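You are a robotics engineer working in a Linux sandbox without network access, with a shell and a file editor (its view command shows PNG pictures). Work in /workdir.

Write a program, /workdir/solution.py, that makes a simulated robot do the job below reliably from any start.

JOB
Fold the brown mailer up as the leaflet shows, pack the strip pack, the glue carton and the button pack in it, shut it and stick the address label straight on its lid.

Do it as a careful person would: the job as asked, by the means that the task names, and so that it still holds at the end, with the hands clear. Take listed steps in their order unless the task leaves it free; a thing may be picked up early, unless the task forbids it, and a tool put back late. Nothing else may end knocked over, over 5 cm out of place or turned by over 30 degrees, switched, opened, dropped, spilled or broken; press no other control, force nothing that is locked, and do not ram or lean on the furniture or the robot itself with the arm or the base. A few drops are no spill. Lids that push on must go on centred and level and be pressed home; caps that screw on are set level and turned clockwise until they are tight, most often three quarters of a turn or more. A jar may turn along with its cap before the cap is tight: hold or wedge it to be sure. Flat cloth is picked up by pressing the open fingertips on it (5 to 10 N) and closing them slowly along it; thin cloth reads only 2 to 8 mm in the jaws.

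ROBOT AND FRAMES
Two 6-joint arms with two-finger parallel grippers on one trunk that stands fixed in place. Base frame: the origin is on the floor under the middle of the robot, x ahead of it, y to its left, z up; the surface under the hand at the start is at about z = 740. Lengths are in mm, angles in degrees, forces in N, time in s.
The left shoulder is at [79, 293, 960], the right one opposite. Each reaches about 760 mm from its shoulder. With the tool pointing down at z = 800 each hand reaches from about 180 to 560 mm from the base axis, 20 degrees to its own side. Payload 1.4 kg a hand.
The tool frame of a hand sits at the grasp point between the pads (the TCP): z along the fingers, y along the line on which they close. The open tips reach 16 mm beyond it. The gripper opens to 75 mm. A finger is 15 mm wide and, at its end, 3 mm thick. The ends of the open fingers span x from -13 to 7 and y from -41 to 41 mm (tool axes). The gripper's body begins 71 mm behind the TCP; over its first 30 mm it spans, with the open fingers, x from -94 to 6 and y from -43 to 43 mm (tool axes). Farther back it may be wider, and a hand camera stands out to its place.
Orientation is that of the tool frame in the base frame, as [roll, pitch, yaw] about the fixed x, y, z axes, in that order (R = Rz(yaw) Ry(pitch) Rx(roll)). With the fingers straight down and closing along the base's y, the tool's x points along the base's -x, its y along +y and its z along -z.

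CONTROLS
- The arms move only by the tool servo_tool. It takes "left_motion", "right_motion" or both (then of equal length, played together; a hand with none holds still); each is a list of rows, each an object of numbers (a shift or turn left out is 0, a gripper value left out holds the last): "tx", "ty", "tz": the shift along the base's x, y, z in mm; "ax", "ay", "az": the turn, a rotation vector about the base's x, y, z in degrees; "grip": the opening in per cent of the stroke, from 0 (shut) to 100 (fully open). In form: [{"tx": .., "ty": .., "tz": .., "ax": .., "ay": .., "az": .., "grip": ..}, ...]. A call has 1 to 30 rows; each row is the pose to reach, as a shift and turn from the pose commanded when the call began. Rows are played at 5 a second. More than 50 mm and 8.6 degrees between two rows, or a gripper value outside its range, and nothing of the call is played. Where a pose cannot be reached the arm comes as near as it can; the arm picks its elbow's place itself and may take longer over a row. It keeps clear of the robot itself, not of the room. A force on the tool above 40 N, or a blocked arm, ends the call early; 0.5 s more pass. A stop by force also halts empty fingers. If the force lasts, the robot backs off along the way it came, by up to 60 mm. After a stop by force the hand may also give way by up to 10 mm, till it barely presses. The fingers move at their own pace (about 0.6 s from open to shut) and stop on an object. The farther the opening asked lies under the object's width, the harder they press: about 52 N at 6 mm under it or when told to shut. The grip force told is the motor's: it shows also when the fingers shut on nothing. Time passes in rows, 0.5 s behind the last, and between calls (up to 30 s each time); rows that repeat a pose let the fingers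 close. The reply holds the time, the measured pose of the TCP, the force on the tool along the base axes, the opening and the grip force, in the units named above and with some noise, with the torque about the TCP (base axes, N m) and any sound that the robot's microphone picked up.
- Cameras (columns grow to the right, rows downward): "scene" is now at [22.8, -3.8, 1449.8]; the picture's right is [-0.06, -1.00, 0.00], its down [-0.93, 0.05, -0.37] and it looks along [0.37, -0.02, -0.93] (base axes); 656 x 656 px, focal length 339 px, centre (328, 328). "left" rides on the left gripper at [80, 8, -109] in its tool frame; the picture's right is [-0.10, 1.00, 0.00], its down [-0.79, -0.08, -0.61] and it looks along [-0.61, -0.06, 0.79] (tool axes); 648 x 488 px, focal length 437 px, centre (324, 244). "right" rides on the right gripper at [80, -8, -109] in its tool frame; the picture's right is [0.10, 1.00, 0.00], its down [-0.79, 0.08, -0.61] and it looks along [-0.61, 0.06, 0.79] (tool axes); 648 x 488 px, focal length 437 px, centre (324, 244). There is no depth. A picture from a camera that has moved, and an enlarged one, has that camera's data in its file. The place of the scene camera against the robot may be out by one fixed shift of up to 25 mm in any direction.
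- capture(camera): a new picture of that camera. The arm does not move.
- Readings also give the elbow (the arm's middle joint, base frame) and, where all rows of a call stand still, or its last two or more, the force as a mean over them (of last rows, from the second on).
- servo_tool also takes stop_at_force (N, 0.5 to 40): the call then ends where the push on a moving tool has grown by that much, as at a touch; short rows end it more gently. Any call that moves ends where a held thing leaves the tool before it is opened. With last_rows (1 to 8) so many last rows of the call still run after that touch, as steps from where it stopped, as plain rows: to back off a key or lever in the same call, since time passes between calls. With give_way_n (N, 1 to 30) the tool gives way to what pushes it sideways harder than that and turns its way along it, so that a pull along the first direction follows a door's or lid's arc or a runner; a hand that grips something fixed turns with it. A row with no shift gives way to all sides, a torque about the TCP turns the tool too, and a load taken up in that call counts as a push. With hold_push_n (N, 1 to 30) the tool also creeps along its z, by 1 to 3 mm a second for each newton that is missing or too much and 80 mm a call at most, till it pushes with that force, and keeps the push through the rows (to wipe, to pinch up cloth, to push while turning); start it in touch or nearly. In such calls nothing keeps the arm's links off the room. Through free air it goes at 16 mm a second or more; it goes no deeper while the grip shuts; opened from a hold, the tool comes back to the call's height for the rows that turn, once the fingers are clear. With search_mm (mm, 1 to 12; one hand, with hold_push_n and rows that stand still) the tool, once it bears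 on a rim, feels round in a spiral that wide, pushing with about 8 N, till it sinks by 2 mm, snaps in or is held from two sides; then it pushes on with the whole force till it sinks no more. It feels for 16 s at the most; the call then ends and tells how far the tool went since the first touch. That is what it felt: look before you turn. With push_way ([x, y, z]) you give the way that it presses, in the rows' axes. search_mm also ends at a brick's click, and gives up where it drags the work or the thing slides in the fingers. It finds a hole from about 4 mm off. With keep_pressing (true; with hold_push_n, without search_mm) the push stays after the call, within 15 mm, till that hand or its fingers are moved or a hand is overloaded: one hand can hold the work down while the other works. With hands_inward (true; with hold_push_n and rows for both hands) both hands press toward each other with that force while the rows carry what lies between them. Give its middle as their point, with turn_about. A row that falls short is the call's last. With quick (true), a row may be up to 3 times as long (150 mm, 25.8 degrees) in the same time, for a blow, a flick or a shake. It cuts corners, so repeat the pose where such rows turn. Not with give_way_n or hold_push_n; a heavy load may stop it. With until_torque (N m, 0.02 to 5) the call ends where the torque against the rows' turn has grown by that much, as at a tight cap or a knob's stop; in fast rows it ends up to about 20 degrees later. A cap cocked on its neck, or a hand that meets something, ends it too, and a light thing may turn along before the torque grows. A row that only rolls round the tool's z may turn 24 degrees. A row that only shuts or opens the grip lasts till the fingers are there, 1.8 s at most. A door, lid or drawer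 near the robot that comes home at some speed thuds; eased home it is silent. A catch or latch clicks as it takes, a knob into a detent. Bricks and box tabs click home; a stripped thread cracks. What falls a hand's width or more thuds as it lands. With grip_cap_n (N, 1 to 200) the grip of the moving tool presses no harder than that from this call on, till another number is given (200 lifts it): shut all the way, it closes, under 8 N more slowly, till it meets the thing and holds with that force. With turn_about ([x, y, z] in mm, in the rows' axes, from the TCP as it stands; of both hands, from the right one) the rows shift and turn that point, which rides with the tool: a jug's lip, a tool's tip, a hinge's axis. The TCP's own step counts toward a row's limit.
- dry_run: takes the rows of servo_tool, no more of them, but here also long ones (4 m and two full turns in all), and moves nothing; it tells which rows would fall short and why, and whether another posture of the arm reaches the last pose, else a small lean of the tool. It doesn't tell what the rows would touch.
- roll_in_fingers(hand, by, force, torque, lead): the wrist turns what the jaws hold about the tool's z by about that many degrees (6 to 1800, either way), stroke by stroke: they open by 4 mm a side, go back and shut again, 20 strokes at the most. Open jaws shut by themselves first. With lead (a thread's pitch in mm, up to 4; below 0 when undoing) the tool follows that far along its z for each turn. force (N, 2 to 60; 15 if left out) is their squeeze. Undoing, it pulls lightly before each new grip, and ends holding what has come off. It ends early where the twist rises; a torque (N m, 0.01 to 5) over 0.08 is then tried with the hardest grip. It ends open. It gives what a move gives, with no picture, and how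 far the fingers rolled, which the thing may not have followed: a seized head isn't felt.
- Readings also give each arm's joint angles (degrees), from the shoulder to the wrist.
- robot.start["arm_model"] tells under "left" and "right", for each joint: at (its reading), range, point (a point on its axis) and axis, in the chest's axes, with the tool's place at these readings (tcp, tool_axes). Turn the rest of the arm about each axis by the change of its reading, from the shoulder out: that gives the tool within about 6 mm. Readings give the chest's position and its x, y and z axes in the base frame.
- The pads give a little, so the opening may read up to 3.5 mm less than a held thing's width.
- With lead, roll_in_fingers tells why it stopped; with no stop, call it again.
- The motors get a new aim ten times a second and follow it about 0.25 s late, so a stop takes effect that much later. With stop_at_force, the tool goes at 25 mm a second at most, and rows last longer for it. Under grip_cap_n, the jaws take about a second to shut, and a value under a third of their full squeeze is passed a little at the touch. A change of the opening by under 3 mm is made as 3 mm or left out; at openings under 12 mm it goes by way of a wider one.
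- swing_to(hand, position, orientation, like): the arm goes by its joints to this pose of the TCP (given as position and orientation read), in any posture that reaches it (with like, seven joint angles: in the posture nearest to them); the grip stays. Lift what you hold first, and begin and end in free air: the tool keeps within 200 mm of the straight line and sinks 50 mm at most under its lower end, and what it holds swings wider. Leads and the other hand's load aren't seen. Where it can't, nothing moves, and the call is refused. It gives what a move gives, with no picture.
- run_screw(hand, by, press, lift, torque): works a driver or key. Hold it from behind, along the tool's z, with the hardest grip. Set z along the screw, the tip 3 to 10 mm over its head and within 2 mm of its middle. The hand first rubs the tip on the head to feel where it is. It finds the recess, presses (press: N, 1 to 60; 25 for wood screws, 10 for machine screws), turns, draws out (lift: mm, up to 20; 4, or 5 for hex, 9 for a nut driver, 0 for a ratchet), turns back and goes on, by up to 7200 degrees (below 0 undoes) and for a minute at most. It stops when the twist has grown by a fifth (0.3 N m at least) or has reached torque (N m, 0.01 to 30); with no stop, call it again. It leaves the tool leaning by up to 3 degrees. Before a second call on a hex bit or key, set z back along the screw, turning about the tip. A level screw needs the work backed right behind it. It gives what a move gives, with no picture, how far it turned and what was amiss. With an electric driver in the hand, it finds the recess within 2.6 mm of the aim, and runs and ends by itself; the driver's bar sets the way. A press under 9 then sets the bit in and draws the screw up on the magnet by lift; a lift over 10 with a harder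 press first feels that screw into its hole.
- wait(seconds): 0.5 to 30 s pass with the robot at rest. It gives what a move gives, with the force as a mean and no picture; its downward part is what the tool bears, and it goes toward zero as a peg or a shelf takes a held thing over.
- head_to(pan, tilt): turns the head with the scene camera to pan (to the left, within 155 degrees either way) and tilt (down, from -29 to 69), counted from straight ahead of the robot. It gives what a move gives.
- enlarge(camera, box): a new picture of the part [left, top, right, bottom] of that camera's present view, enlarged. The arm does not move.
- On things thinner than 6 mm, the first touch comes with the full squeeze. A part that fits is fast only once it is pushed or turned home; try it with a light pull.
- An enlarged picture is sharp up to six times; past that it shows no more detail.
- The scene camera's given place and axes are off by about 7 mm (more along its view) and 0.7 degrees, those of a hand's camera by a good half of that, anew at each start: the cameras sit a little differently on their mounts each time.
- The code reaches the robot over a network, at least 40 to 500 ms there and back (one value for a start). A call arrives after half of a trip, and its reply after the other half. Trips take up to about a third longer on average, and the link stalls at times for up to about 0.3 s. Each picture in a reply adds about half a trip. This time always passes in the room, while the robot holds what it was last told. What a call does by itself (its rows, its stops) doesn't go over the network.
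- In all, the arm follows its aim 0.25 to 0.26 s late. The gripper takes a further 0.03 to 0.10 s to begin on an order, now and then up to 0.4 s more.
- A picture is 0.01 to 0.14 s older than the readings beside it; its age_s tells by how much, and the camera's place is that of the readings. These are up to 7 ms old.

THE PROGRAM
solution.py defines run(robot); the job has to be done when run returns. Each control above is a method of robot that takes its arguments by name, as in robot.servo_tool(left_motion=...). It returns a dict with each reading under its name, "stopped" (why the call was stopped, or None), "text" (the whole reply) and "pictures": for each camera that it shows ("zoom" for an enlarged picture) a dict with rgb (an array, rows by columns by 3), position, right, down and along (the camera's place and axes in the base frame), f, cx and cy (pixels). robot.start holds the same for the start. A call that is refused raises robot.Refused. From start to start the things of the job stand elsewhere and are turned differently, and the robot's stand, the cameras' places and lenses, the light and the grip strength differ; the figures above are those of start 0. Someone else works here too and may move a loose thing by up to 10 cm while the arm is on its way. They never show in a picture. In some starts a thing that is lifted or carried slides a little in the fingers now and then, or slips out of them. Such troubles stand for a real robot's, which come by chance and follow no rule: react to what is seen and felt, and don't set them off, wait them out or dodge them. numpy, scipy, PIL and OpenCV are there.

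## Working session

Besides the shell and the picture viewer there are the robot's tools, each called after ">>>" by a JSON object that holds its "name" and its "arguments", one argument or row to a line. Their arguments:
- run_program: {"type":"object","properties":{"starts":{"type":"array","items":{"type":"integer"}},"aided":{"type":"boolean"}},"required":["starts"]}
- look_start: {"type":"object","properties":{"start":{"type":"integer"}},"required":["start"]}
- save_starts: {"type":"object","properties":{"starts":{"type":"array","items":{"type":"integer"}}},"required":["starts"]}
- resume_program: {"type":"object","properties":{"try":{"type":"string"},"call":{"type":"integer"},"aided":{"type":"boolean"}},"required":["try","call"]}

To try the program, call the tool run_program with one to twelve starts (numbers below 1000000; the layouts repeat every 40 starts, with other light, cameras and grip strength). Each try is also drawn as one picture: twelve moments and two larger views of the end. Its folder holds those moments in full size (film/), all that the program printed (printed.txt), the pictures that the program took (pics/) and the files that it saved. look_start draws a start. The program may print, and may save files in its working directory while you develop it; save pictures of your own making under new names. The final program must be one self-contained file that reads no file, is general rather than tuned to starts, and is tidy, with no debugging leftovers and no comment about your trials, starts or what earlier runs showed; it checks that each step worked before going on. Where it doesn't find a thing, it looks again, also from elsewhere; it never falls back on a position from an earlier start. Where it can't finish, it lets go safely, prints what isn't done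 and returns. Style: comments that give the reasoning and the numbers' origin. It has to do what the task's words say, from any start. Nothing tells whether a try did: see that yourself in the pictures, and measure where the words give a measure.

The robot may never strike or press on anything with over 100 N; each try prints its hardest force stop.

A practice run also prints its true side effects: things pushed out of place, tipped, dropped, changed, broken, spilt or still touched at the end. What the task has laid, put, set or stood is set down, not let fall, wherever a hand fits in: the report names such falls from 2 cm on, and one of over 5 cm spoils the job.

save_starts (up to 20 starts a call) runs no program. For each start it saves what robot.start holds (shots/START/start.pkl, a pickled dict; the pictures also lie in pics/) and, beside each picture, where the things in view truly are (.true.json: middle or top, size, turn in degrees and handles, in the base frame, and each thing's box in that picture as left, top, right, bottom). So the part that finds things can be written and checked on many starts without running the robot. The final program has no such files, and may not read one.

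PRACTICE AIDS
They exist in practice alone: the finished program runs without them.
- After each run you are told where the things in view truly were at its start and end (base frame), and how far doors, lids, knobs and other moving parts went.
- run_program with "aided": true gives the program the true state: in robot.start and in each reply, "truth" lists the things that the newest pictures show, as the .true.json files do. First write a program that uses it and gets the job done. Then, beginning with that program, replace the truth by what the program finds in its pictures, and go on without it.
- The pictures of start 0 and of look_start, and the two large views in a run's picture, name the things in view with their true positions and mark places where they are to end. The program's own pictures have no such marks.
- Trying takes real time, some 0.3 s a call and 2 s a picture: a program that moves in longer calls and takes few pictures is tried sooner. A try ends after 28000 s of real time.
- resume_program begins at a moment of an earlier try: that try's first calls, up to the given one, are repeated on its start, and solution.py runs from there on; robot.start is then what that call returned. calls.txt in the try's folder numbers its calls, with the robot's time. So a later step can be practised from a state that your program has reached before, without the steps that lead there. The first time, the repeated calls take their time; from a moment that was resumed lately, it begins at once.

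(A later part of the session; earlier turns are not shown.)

```bash
cd /workdir; ls; wc -l src/*.py; ls dev
```

```text
an1.py
an3.py
an4.py
an5.py
an6.py
cal.py
dev
dry.py
ed.py
film.py
fit0.py
fit1.py
fit2.py
geo.py
holdopt.py
lay.py
lk.py
mk.sh
mont.py
off.py
over.py
packs.pkl
pics
pipe.py
plan.py
rect.py
rp.py
runs
scan.py
shots
side.py
smoke.py
smoke2.py
solution.py
src
start0
t1.py
t10.py
t11.py
t12.py
t13.py
t14.py
t15.py
t16.py
t17.py
t18.py
t19.py
t2.py
t20.py
t21.py
t3.py
t4.py
t5.py
t6.py
t7.py
t8.py
t9.py
tb.py
tl.py
tools_list.py
v
world.py
worlds.pkl
   166 src/a_geom.py
   163 src/b_arm.py
   225 src/c_rig.py
   303 src/d_see.py
   214 src/d_track.py
   461 src/e_fold.py
   226 src/f_pack.py
   240 src/h_plan.py
    80 src/k_job.py
   111 src/x_dev.py
  2189 total
bot0.py
bot1.py
bot2.py
e1.py
e10.py
e11.py
e12.py
e2.py
e3.py
e4.py
e5.py
e6.py
e7.py
e8.py
e9.py
f1.py
f2.py
g1.py
g2.py
g3.py
g4.py
g5.py
kin.py
model.py
par36.py
```

```bash
cd /workdir; cat src/a_geom.py src/b_arm.py src/c_rig.py
```

```text
import re
from copy import copy
from functools import lru_cache, partial
from itertools import product
import time

import cv2
import numpy as np
from scipy.ndimage import binary_dilation, binary_fill_holes, distance_transform_edt, label as label_patches
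from scipy.optimize import least_squares
from scipy.spatial.transform import Rotation

inv, norm = np.linalg.inv, np.linalg.norm
SIDES = LEFT, RIGHT = 1, -1     # a hand is named by the sign of y on its side
TABLE = 740.0


class Failed(Exception):
    """A step did not work; the text says which."""


# ---------------------------------------------------------------- geometry (mm, degrees)

def turn(vector):
    return cv2.Rodrigues(np.radians(np.asarray(vector, float)))[0]


def turn_vector(matrix):
    return Rotation.from_matrix(matrix).as_rotvec(degrees=True)


def frame(origin=(0, 0, 0), axes=np.eye(3)):
    pose = np.eye(4)
    pose[:3, :3], pose[:3, 3] = axes, origin
    return pose


def flat(x, y, yaw, z=TABLE):
    return frame((x, y, z), turn((0, 0, yaw)))


def yaw_of(pose):
    return np.degrees(np.arctan2(pose[1, 0], pose[0, 0]))


def carry(pose, points):
    return np.asarray(points, float) @ pose[:3, :3].T + pose[:3, 3]


def unit(vector):
    return np.asarray(vector, float) / norm(vector)


def cos(angle):
    return np.cos(np.radians(angle))


def sin(angle):
    return np.sin(np.radians(angle))


def span(start, end, step):
    return np.linspace(start, end, int(np.ceil(abs(end - start) / step)) + 1)


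def blend(a, b, share):
    """The pose that lies this share of the way from a to b."""
    twist = turn_vector(b[:3, :3] @ a[:3, :3].T)
    return frame(a[:3, 3] + share * (b[:3, 3] - a[:3, 3]), turn(share * twist) @ a[:3, :3])


def rows_needed(a, b, step, twist):
    far = norm(b[:3, 3] - a[:3, 3]) / step
    return int(np.ceil(max(far, norm(turn_vector(b[:3, :3] @ a[:3, :3].T)) / twist, 0.1)))


CELL = 4.0      # mm between the points of a view from above
GRID = np.stack(np.meshgrid(np.arange(100, 1000, CELL), np.arange(-760, 760, CELL), indexing='ij'), 2)


def at_height(points, z):
    return np.concatenate([points, np.full((*np.shape(points)[:-1], 1), z)], -1)


def nudged(pose, change):
    return pose @ frame(change[:3], turn(change[3:]))


def on_map(values, points):
    cells = np.clip(np.round((points[..., :2] - GRID[0, 0]) / CELL), 0, np.array(values.shape) - 1)
    return values[tuple(np.moveaxis(cells.astype(int), -1, 0))]


# ---------------------------------------------------------------- the mailer
# Its frame: origin on the table under the middle of the floor panel, u (x) toward the lid,
# v (y) to the left. The outlines are those of the flat blank, measured in the pictures.

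CARD = 2.8
FLOOR_U, FLOOR_V = 66.5, 108.3


def both_halves(half):
    half = np.array(half, float)
    return np.vstack([half, (half * [1, -1])[::-1]])


def rectangle(length, width):
    return both_halves([(-length / 2, width / 2), (length / 2, width / 2)])


def blank():
    """name: (parent, a point of the crease, its axis, outline). Paired panels are (name, side)."""
    panels = {
        'floor': (None, None, None, both_halves([(-66.5, 108.3), (66.5, 108.3)])),
        'front': ('floor', (-66.5, 0), (0, 1), both_halves([(-139, 105), (-66.5, 105)])),
        'back': ('floor', (66.5, 0), (0, -1), both_halves([(66.5, 105), (139.6, 105)])),
        'lid': ('back', (139.6, 0), (0, -1), both_halves([(139.6, 97.6), (269.1, 97.6)])),
        'tuck': ('lid', (269.1, 0), (0, -1),
                 both_halves([(269.1, 93), (315, 93), (326, 90), (333, 82), (335.5, 71)]))}
    ear = np.array([(69.5, 105), (137.5, 105), (134.5, 142), (121.5, 166), (73, 166), (69.5, 163)])
    wing = [(142, 97.6), (263, 97.6), (240, 161.5), (195, 161.5), (172, 145), (157, 131),
            (148, 119), (143.5, 108)]
    for s in (LEFT, RIGHT):
        for name, parent, crease, outline in (
                ('front ear', 'front', 105, ear * [-1, 1]), ('back ear', 'back', 105, ear),
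                ('wing', 'lid', 97.6, wing),
                ('outer', 'floor', 108.3, [(-68, 108.3), (68, 108.3), (68, 181.3), (-68, 181.3)]),
                ('top', ('outer', s), 181.3, [(-64, 181.3), (64, 181.3), (64, 188.2), (-64, 188.2)]),
                ('inner', ('top', s), 188.2, [(-64, 188.2), (64, 188.2), (61.3, 258), (-61.3, 258)])):
            panels[name, s] = (parent, (0, s * crease), (s, 0), np.array(outline, float) * [1, s])
    return panels


PANELS = blank()


@lru_cache(200)
def crease(name, angle):
    """The motion that folds a panel of the flat blank by this angle."""
    _, point, axis, _ = PANELS[name]
    pivot, fold = np.array([*point, CARD / 2]), turn(np.array([*axis, 0]) * angle)
    return frame(pivot - fold @ pivot, fold)


def panel_frames(pose, angles):
    # With its back crease bent a little the blank may rest on its lid, the floor tilted up.
    frames = {'floor': pose @ crease('back', -angles.get('tilt', 0))}
    for name, (parent, *_) in PANELS.items():
        if parent:
            frames[name] = frames[parent] @ crease(name, angles.get(name, 0))
    return frames


def outward(outline):
    """Unit normals of a convex outline's edges, pointing out."""
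    along = np.roll(outline, -1, 0) - outline
    normals = along[:, ::-1] * [1, -1] / norm(along, axis=1)[:, None]
    return normals * np.sign(np.sum(normals * (outline - outline.mean(0)), 1))[:, None]


def slab_distance(pose, outline, thickness, points):
    """From points to a convex outline that is thickened along its frame's z (never too large)."""
    local, normals = carry(inv(pose), points), outward(outline)
    beside = (local[..., :2] @ normals.T - np.sum(normals * outline, 1)).max(-1)
    above = np.abs(local[..., 2] - thickness / 2) - thickness / 2
    return np.hypot(np.maximum(beside, 0), np.maximum(above, 0))


# ---------------------------------------------------------------- one arm

JOINTS = [0, 1, 3, 4, 5, 6]     # the third of the seven readings is no joint
TIP = 16.0                      # the fingertips lie this far beyond the TCP
# Friction makes each joint trail its command by this much (measured in free moves).
LAG = np.array([0.35, 1.3, 0.95, 1.15, 1.1, 0.85])
# N m per radian with which the joints pull toward their command.
STIFFNESS = np.array([80, 80, 80, 10, 10, 10.0])
NOTHING = np.zeros((0, 3))


def hand_balls(gap):
    """Balls (x, y, z, radius) in the tool frame that cover the gripper and its camera."""
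    balls = [(x, y, -63, 14) for x in (-82, -57, -31, -6) for y in (-32, -11, 11, 32)]
    balls += [(-44, 0, -95, 32), (-44, 0, -125, 32), (-80, 0, -90, 20), (-44, 0, -166, 40),
              (80, 0, -115, 20), (45, 0, -115, 9), (15, 0, -115, 9)]
    # A finger is a wedge: straight on the camera's side, sloping at 45 degrees on the other.
    for z, back, thick, count in ((14, -4, 2.5, 2), (6, -12, 4, 2), (-4, -22, 7, 3),
                                  (-14, -33, 12, 3), (-26, -48, 17, 3), (-41, -85, 24, 4)):
        balls += [(x, side * (gap + thick) / 2, z, thick / 2) for side in (1, -1)
                  for x in np.linspace(back + thick / 2, 7 - thick / 2, count)]
    return np.array(balls, float)


class Arm:
    """Kinematics of one arm, for many postures at once, as it is read and as it truly stands."""

    load = NOTHING      # corners of what the hand carries, in the tool frame

    def __init__(self, side, start):
        self.name = 'left' if side == LEFT else 'right'
        model, chest = start['arm_model'][self.name], np.array(start['chest position'])
        self.zero = np.array(model['at'])[JOINTS]
        self.limits = np.array(model['range'])[JOINTS].T
        self.points = np.array(model['point'])[JOINTS] + chest
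        self.axes = np.array([unit(model['axis'][j]) for j in JOINTS])
        self.home = frame(model['tcp'] + chest, turn(turn_vector(np.array(model['tool_axes']).T)))
        # Rows: joint offsets, sag per N m of weight, shift and turn of the foot and of the camera.
        self.error = np.zeros((4, 6))
        self.gap = start[self.name + '_finger_gap']
        self.resync(start)

    def joints(self, reading):
        return np.array(reading[self.name + '_joint angles'])[JOINTS]

    def resync(self, reading):
        """Take the command to be where the arm stands."""
        self.aim = self.ordered = self.joints(reading)
        self.drag = np.zeros(6)
        self.command = self.nominal(self.aim)[0][0]

    def nominal(self, q):
        """Tool poses, joint points and joint axes by the robot's own model."""
        q = np.atleast_2d(q)
        spin, shift = np.tile(np.eye(3), (len(q), 1, 1)), np.zeros((len(q), 3))
        points, axes = [], []
        for point, axis, angle in zip(self.points, self.axes, (q - self.zero).T):
            points.append(spin @ point + shift)
            axes.append(spin @ axis)
            skew = np.cross(np.eye(3), axis)
            spin = spin @ (np.eye(3) + sin(angle)[:, None, None] * skew
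                           + (1 - cos(angle))[:, None, None] * (skew @ skew))
            shift = points[-1] - spin @ point
        poses = np.tile(np.eye(4), (len(q), 1, 1))
        poses[:, :3, :3], poses[:, :3, 3] = spin, shift
        return poses @ self.home, np.stack(points, 1), np.stack(axes, 1)

    def true(self, q, error=None):
        """The same with the calibrated errors."""
        offset, sag, foot = (self.error if error is None else error)[:3]
        poses, points, axes = self.nominal(q)
        # Rough masses (kg) of the links beyond each joint: only the load's shape matters.
        centres = [points[:, 1:3].mean(1), points[:, 2:4].mean(1), points[:, 4], points[:, 5],
                   (poses @ [-35, 0, -100, 1])[:, :3]]
        weight = np.zeros((len(poses), 6))
        for last, (mass, centre) in enumerate(zip((1.2, 0.9, 0.45, 0.4, 0.75), centres), 2):
            lever = np.cross(axes[:, :last], centre[:, None] - points[:, :last])
            weight[:, :last] -= 9.81e-3 * mass * lever[..., 2]
        poses, points, axes = self.nominal(q + offset + sag * weight)
        base = frame(self.points[0] + foot[:3], turn(foot[3:])) @ frame(-self.points[0])
        return base @ poses, carry(base, points), axes @ base[:3, :3].T

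    def camera(self, q, given, error=None):
        """The true pose of the hand's camera, from the one that comes with its picture."""
        error = self.error if error is None else error
        return nudged(np.squeeze(self.true(q, error)[0] @ inv(self.nominal(q)[0])) @ given, error[3])

    def solve(self, goals):
        """Joint readings at which the tool truly has these poses, and by how much it misses."""
        goals = np.array(goals)
        out = goals[:, :2, 3] - self.points[0, :2]
        q = np.tile([0, 35, 90, 50, 90, 0.0], (len(goals), 1))
        q[:, 0] = -np.degrees(np.arctan2(out[:, 1], out[:, 0]))
        short, busy = np.full(len(q), np.inf), np.arange(len(q))
        for _ in range(30):
            poses, points, axes = self.true(q[busy])
            twist = turn_vector(goals[busy, :3, :3] @ poses[:, :3, :3].transpose(0, 2, 1))
            # A degree of twist counts like 3 mm.
            miss = np.hstack([goals[busy, :3, 3] - poses[:, :3, 3], 3 * twist])
            slope = np.concatenate([np.radians(np.cross(axes, poses[:, None, :3, 3] - points)),
                                    3 * axes], 2)
            step = np.linalg.solve(slope @ slope.transpose(0, 2, 1) + 0.02 * np.eye(6),
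                                   slope @ miss[..., None])[..., 0]
            step /= np.maximum(1, np.abs(step).max(1, keepdims=True) / 30)
            moved = np.clip(q[busy] + step, self.limits[0] + 3, self.limits[1] - 3) - q[busy]
            q[busy], short[busy] = q[busy] + moved, norm(miss, axis=1)
            busy = busy[np.abs(moved).max(1) > 0.05]
            if not len(busy):
                break
        return q, short

    def slack(self, q, miss):
        """How far these postures are from the joints' limits, a degree counting like 3 mm.
        A nearly straight elbow is hard to steer."""
        angles = np.minimum(q - self.limits[0] - (4, 4, 22, 4, 4, 4), self.limits[1] - 4 - q).min(1)
        return np.where(miss > 1, -10 - miss, 3 * angles)

    def balls(self, q, gap, as_read=False):
        """Centres (postures, balls, 3) and radii of balls round hand, wrist and both long links."""
        poses, points, axes = self.nominal(q) if as_read else self.true(q)
        hand = np.vstack([hand_balls(gap), np.insert(self.load, 3, 4, 1)])
        motor = points[:, 4] - 27 * axes[:, 4]
        links = [points[:, j] + share * (points[:, j - 1] - points[:, j])
                 for j in (3, 2) for share in (0, 0.2, 0.4, 0.6, 0.8)]
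        centres = hand[:, :3] @ poses[:, :3, :3].transpose(0, 2, 1) + poses[:, None, :3, 3]
        centres = np.concatenate([centres, np.stack([points[:, 4], motor, *links], 1)], 1)
        return centres, np.r_[hand[:, 3], 38, 40, [45] * len(links)]

    def levers(self, q):
        """Metres that the fingertips move for a radian of each joint, and the joints' axes."""
        poses, points, axes = self.nominal(q)
        return np.cross(axes, (poses @ [0, 0, TIP, 1])[:, None, :3] - points) / 1000, axes

    def give(self, way):
        """Millimetres by which a newton along this direction holds the fingertips back."""
        return 1000 * np.sum((self.levers(self.aim)[0] @ way) ** 2 / STIFFNESS)

    def wind(self, q, force):
        """How far the joints' commands must lie beyond q for the fingertips to push with force."""
        levers, axes = self.levers(q)
        wind = np.degrees(np.sum(levers * np.reshape(force, (-1, 1, 3)), 2) / STIFFNESS)
        # A tool that stands some 25 degrees off its command counts as blocked.
        return wind / np.maximum(1, norm(wind[:, None] @ axes, axis=2) / 21)

    def order(self, q, force):
        """The pose to command so that the joints come to q and the fingertips push with force."""
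        # A joint that has moved 0.1 degrees one way is sliding that way against its friction.
        self.drag = np.clip(self.drag + (q - self.aim) / 0.1, -1, 1)
        self.aim = q
        self.ordered = np.clip(q + LAG * self.drag + self.wind(q, force)[0],
                               self.limits[0] + 0.3, self.limits[1] - 0.3)
        return self.nominal(self.ordered)[0][0]

    def row(self, pose, gap):
        """The row of servo_tool that commands this pose."""
        change = np.r_[pose[:3, 3] - self.command[:3, 3],
                       turn_vector(pose[:3, :3] @ self.command[:3, :3].T)]
        row = dict(zip(('tx', 'ty', 'tz', 'ax', 'ay', 'az'), change.tolist()))
        if gap is not None:
            row['grip'] = float(np.clip(gap / 0.75, 0, 100))
        return row


# ---------------------------------------------------------------- moving both arms

TO_ROBOT, OUTWARD = (-1, 0, 0), (0, 1, 0)


def lean(sideways, forward=0):
    """Direction of a left hand's fingers that lean inward and away from the robot."""
    return np.array([sin(forward) * cos(sideways), -sin(sideways), -cos(forward) * cos(sideways)])


def tool(point, fingers, camera, offset=(2, 0, TIP)):
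    """Tool pose with its point `offset` at `point`, given where fingers and camera side face."""
    z = unit(fingers)
    y = unit(np.cross(z, camera))
    axes = np.c_[np.cross(y, z), y, z]
    return frame(point - axes @ offset, axes)


def mirrored(side, pose):
    """Poses are written for the left hand; this gives the same for either."""
    flip = np.diag([1, side, 1, 1])
    return flip @ pose @ flip


def raised(pose, height):
    return frame((0, 0, height)) @ pose


def backed(pose, distance):
    return pose @ frame((0, 0, -distance))


def between(ours, theirs):
    """The clearance between two arms' balls; the small ones at the fingertips are left out."""
    (a, ra), (b, rb) = ((centres[:, radii > 8], radii[radii > 8]) for centres, radii in (ours, theirs))
    squares = np.sum(a * a, 2)[..., None] + np.sum(b * b, 2)[:, None] - 2 * a @ b.transpose(0, 2, 1)
    return ((np.sqrt(np.abs(squares)) - rb).min(2) - ra).min(1)


def from_plate(centres, radii):
    """The plate that carries the arms reaches to x = 160, at z = 840 to 862."""
    apart = np.hypot(np.maximum(centres[..., 0] - 160, 0), np.maximum(np.abs(centres[..., 2] - 851) - 11, 0))
    return (apart - radii)[:, :-5].min(1)


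def from_mailer(centres, radii, angles):
    return np.min([(slab_distance(pose, PANELS[name][3], CARD, centres) - radii).min(1)
                   for name, pose in panel_frames(np.eye(4), angles).items()], 0)


class Rig:
    """The two arms, what is known to stand round them, and the ways to move them."""

    clicks = 0      # heard so far
    holder = None   # (side, force) of a hand that presses the mailer on the table

    def __init__(self, robot):
        self.robot, self.reading = robot, robot.start
        self.arms = {side: Arm(side, robot.start) for side in (LEFT, RIGHT)}
        self.box = None         # the mailer's pose
        self.angles = {}        # and the angles of its creases
        self.obstacles = {}     # name: (map of the distance from it, height of its top)
        self.scene_error = np.eye(4)
        self.cards = {}         # camera: the card's colour in its pictures
        self.packs = {}         # name: pose

    def pose(self, side):
        """Where the tool is meant to stand."""
        return self.arms[side].true(self.arms[side].aim)[0][0]

    def actual(self, side):
        arm = self.arms[side]
        return arm.true(arm.joints(self.reading))[0][0]

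    def gap(self, side):
        return self.reading[self.arms[side].name + '_finger_gap']

    def expect(self, condition, trouble):
        if not condition:
            raise Failed(trouble)

    def play(self, sides, postures, gap=None, force=(0, 0, 0)):
        """Take one arm, or a pair, through these postures; gap and force may change by row."""
        if np.isscalar(sides):
            sides, postures = [sides], [postures]
        count = len(postures[0])
        forces = np.broadcast_to(force, (len(sides), count, 3))
        goals = [{side: (self.arms[side].order(q[k], push[k]), width)
                  for side, q, push in zip(sides, postures, forces)}
                 for k, width in enumerate(np.broadcast_to(gap, count))]
        if self.holder and self.holder[0] in sides:
            self.holder = None
        if self.holder:
            # The table's friction alone does not hold the card: the holder pushes back as well.
            side, down = self.holder
            for goal, push in zip(goals, forces[0]):
                goal[side] = (self.arms[side].order(self.arms[side].aim, (*-0.7 * push[:2], -down)), None)
        while goals:
            goals = self.send(goals)

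    def send(self, goals, **options):
        """One call of servo_tool toward these goals, {side: (pose, gap)}; returns those left."""
        rows, reached, last = [], [], {side: self.arms[side].command for side in goals[0]}
        for k, goal in enumerate(goals[:30]):
            # servo_tool allows 30 rows of 50 mm and 8.6 degrees.
            parts = max(rows_needed(last[side], goal[side][0], 49, 8.4) for side in goal)
            rows += [{side: (blend(last[side], pose, (n + 1) / parts), gap)
                      for side, (pose, gap) in goal.items()} for n in range(parts)]
            reached += [k] * (parts - 1) + [k + 1]
            last = {side: pose for side, (pose, _) in goal.items()}
        del rows[30:]
        self.reading = self.robot.servo_tool(**{
            self.arms[side].name + '_motion': [self.arms[side].row(*row[side]) for row in rows]
            for side in last}, **options)
        self.clicks += self.reading['text'].count('click')
        for side, (pose, gap) in rows[-1].items():
            self.arms[side].command = pose
            self.arms[side].gap = self.arms[side].gap if gap is None else gap
        why = self.reading['stopped'] or ''
        # Card that slides between the jaws counts as a lost load. That ends the call and takes
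        # the push off both hands, so both are sent on to where they were meant to be.
        slipped = re.search(r'row (\d+).*left the tool', why)
        if slipped:
            holding = {side: (arm.command, None) for side, arm in self.arms.items()}
            for arm in self.arms.values():
                arm.command = arm.nominal(arm.joints(self.reading))[0][0]
            done = min(reached[min(int(slipped[1]), len(rows)) - 1], len(goals) - 1)
            return [{**holding, **goal} for goal in goals[done:]]
        if why or 'short by' in self.reading['text']:
            for side in self.arms if why else last:
                self.arms[side].resync(self.reading)
            self.holder = None
            raise Failed('an arm was stopped on its way')
        return goals[reached[len(rows) - 1]:]

    def follow(self, side, poses, gap=None, force=(0, 0, 0)):
        postures, miss = self.arms[side].solve(poses)
        if miss.max() > 2:
            raise Failed(f'the {self.arms[side].name} arm cannot reach its work')
        self.play(side, postures, gap, force)

    def line(self, side, goal, step=15, gap=None, force=(0, 0, 0)):
        """Straight to the goal, step mm a row."""
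        start = self.pose(side)
        count = rows_needed(start, goal, step, 6)
        self.follow(side, [blend(start, goal, (k + 1) / count) for k in range(count)], gap, force)

    def stay(self, side, gap=None, force=(0, 0, 0), rows=2):
        self.play(side, [self.arms[side].aim] * rows, gap, force)

    def settle(self, side):
        """The joints' friction varies: go on by what the tool still misses."""
        miss = (self.pose(side) - self.actual(side))[:3, 3]
        if norm(miss) > 4:
            self.line(side, frame(miss) @ self.pose(side), 6)

    def bear_down(self, side, force):
        self.stay(side, force=(0, 0, -force))
        self.holder = side, force

    def squeeze(self, side, force, rows=4):
        """Shut the jaws with no more than this force, which also caps all later grips."""
        arm = self.arms[side]
        goals = [{side: (arm.command, 0)}] * rows
        while goals:
            goals = self.send(goals, grip_cap_n=force)

    def keep_clear(self, name, cells, top):
        self.obstacles[name] = (CELL * distance_transform_edt(~cells), top)

    def room(self, side, postures, gap):
        """The clearance of an arm in these postures from each thing round it."""
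        balls, other = self.arms[side].balls(postures, gap), self.arms[-side]
        gaps = {'arm': between(balls, other.balls(other.aim, other.gap)), **self.surroundings(*balls),
                'table': (balls[0][..., 2] - balls[1]).min(1) - TABLE}
        if self.box is not None:
            gaps['mailer'] = from_mailer(carry(inv(self.box), balls[0]), balls[1], self.angles)
        return gaps

    def surroundings(self, centres, radii):
        gaps = {'plate': from_plate(centres, radii)}
        for name, (distances, top) in self.obstacles.items():
            gaps[name] = (np.hypot(on_map(distances, centres), np.maximum(centres[..., 2] - top, 0))
                          - radii).min(1)
        return gaps

    def parked(self, side):
        """Beside the mailer and high enough to pass over feeder, packs and side walls."""
        return mirrored(side, tool((330, 390, TABLE + 190), (sin(20), 0, -cos(20)), (-1, 0, 0)))

    def travel(self, side, goal, gap):
        """Through free air to the goal, by the route that keeps best clear of everything."""
        arm, best = self.arms[side], (-np.inf, None)
        start, width = self.pose(side), max(gap, arm.gap)
        ways = [(0, 0, 0), (0, 0, 50), (0, 0, 110), (-50, 0, 80), (0, side * 70, 60),
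                (-60, side * 110, 110)]
        poses = [frame(way) @ end for end in (start, goal) for way in ways]
        stops, miss = arm.solve(poses + [self.parked(side)])
        if miss[len(ways)] > 2:
            raise Failed(f'the {arm.name} arm cannot reach its work')
        stops[0] = arm.aim
        routes = [[0, k, *via, k + len(ways), len(ways)] for via in ([], [-1]) for k in range(len(ways))]
        for route in routes:
            path = [arm.aim]
            for q in stops[route[1:]]:
                path += list(np.linspace(path[-1], q, int(np.ceil(np.abs(q - path[-1]).max() / 5)) + 1)[1:])
            clear = np.min(list(self.room(side, path, width).values()), 0)
            # The arm cuts corners, so 30 mm are asked for, but less near the route's ends.
            tips = arm.true(path)[0][:, :3, 3]
            wanted = np.minimum(30, np.minimum(clear[0] + norm(tips - tips[0], axis=1) / 4,
                                               clear[-1] + norm(tips - tips[-1], axis=1) / 4))
            score = (clear - wanted).min() - len(path) / 10
            if score > best[0]:
                best = (score, path, clear)
            if (clear - wanted).min() > -1:
                break
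        if best[2].min() < min(0, best[2][0], best[2][-1]) - 1:
            raise Failed(f'the {arm.name} arm has no free way')
        self.play(side, best[1], gap)

    def park(self, *sides):
        for side in sides:
            self.travel(side, self.parked(side), self.arms[side].gap)
```

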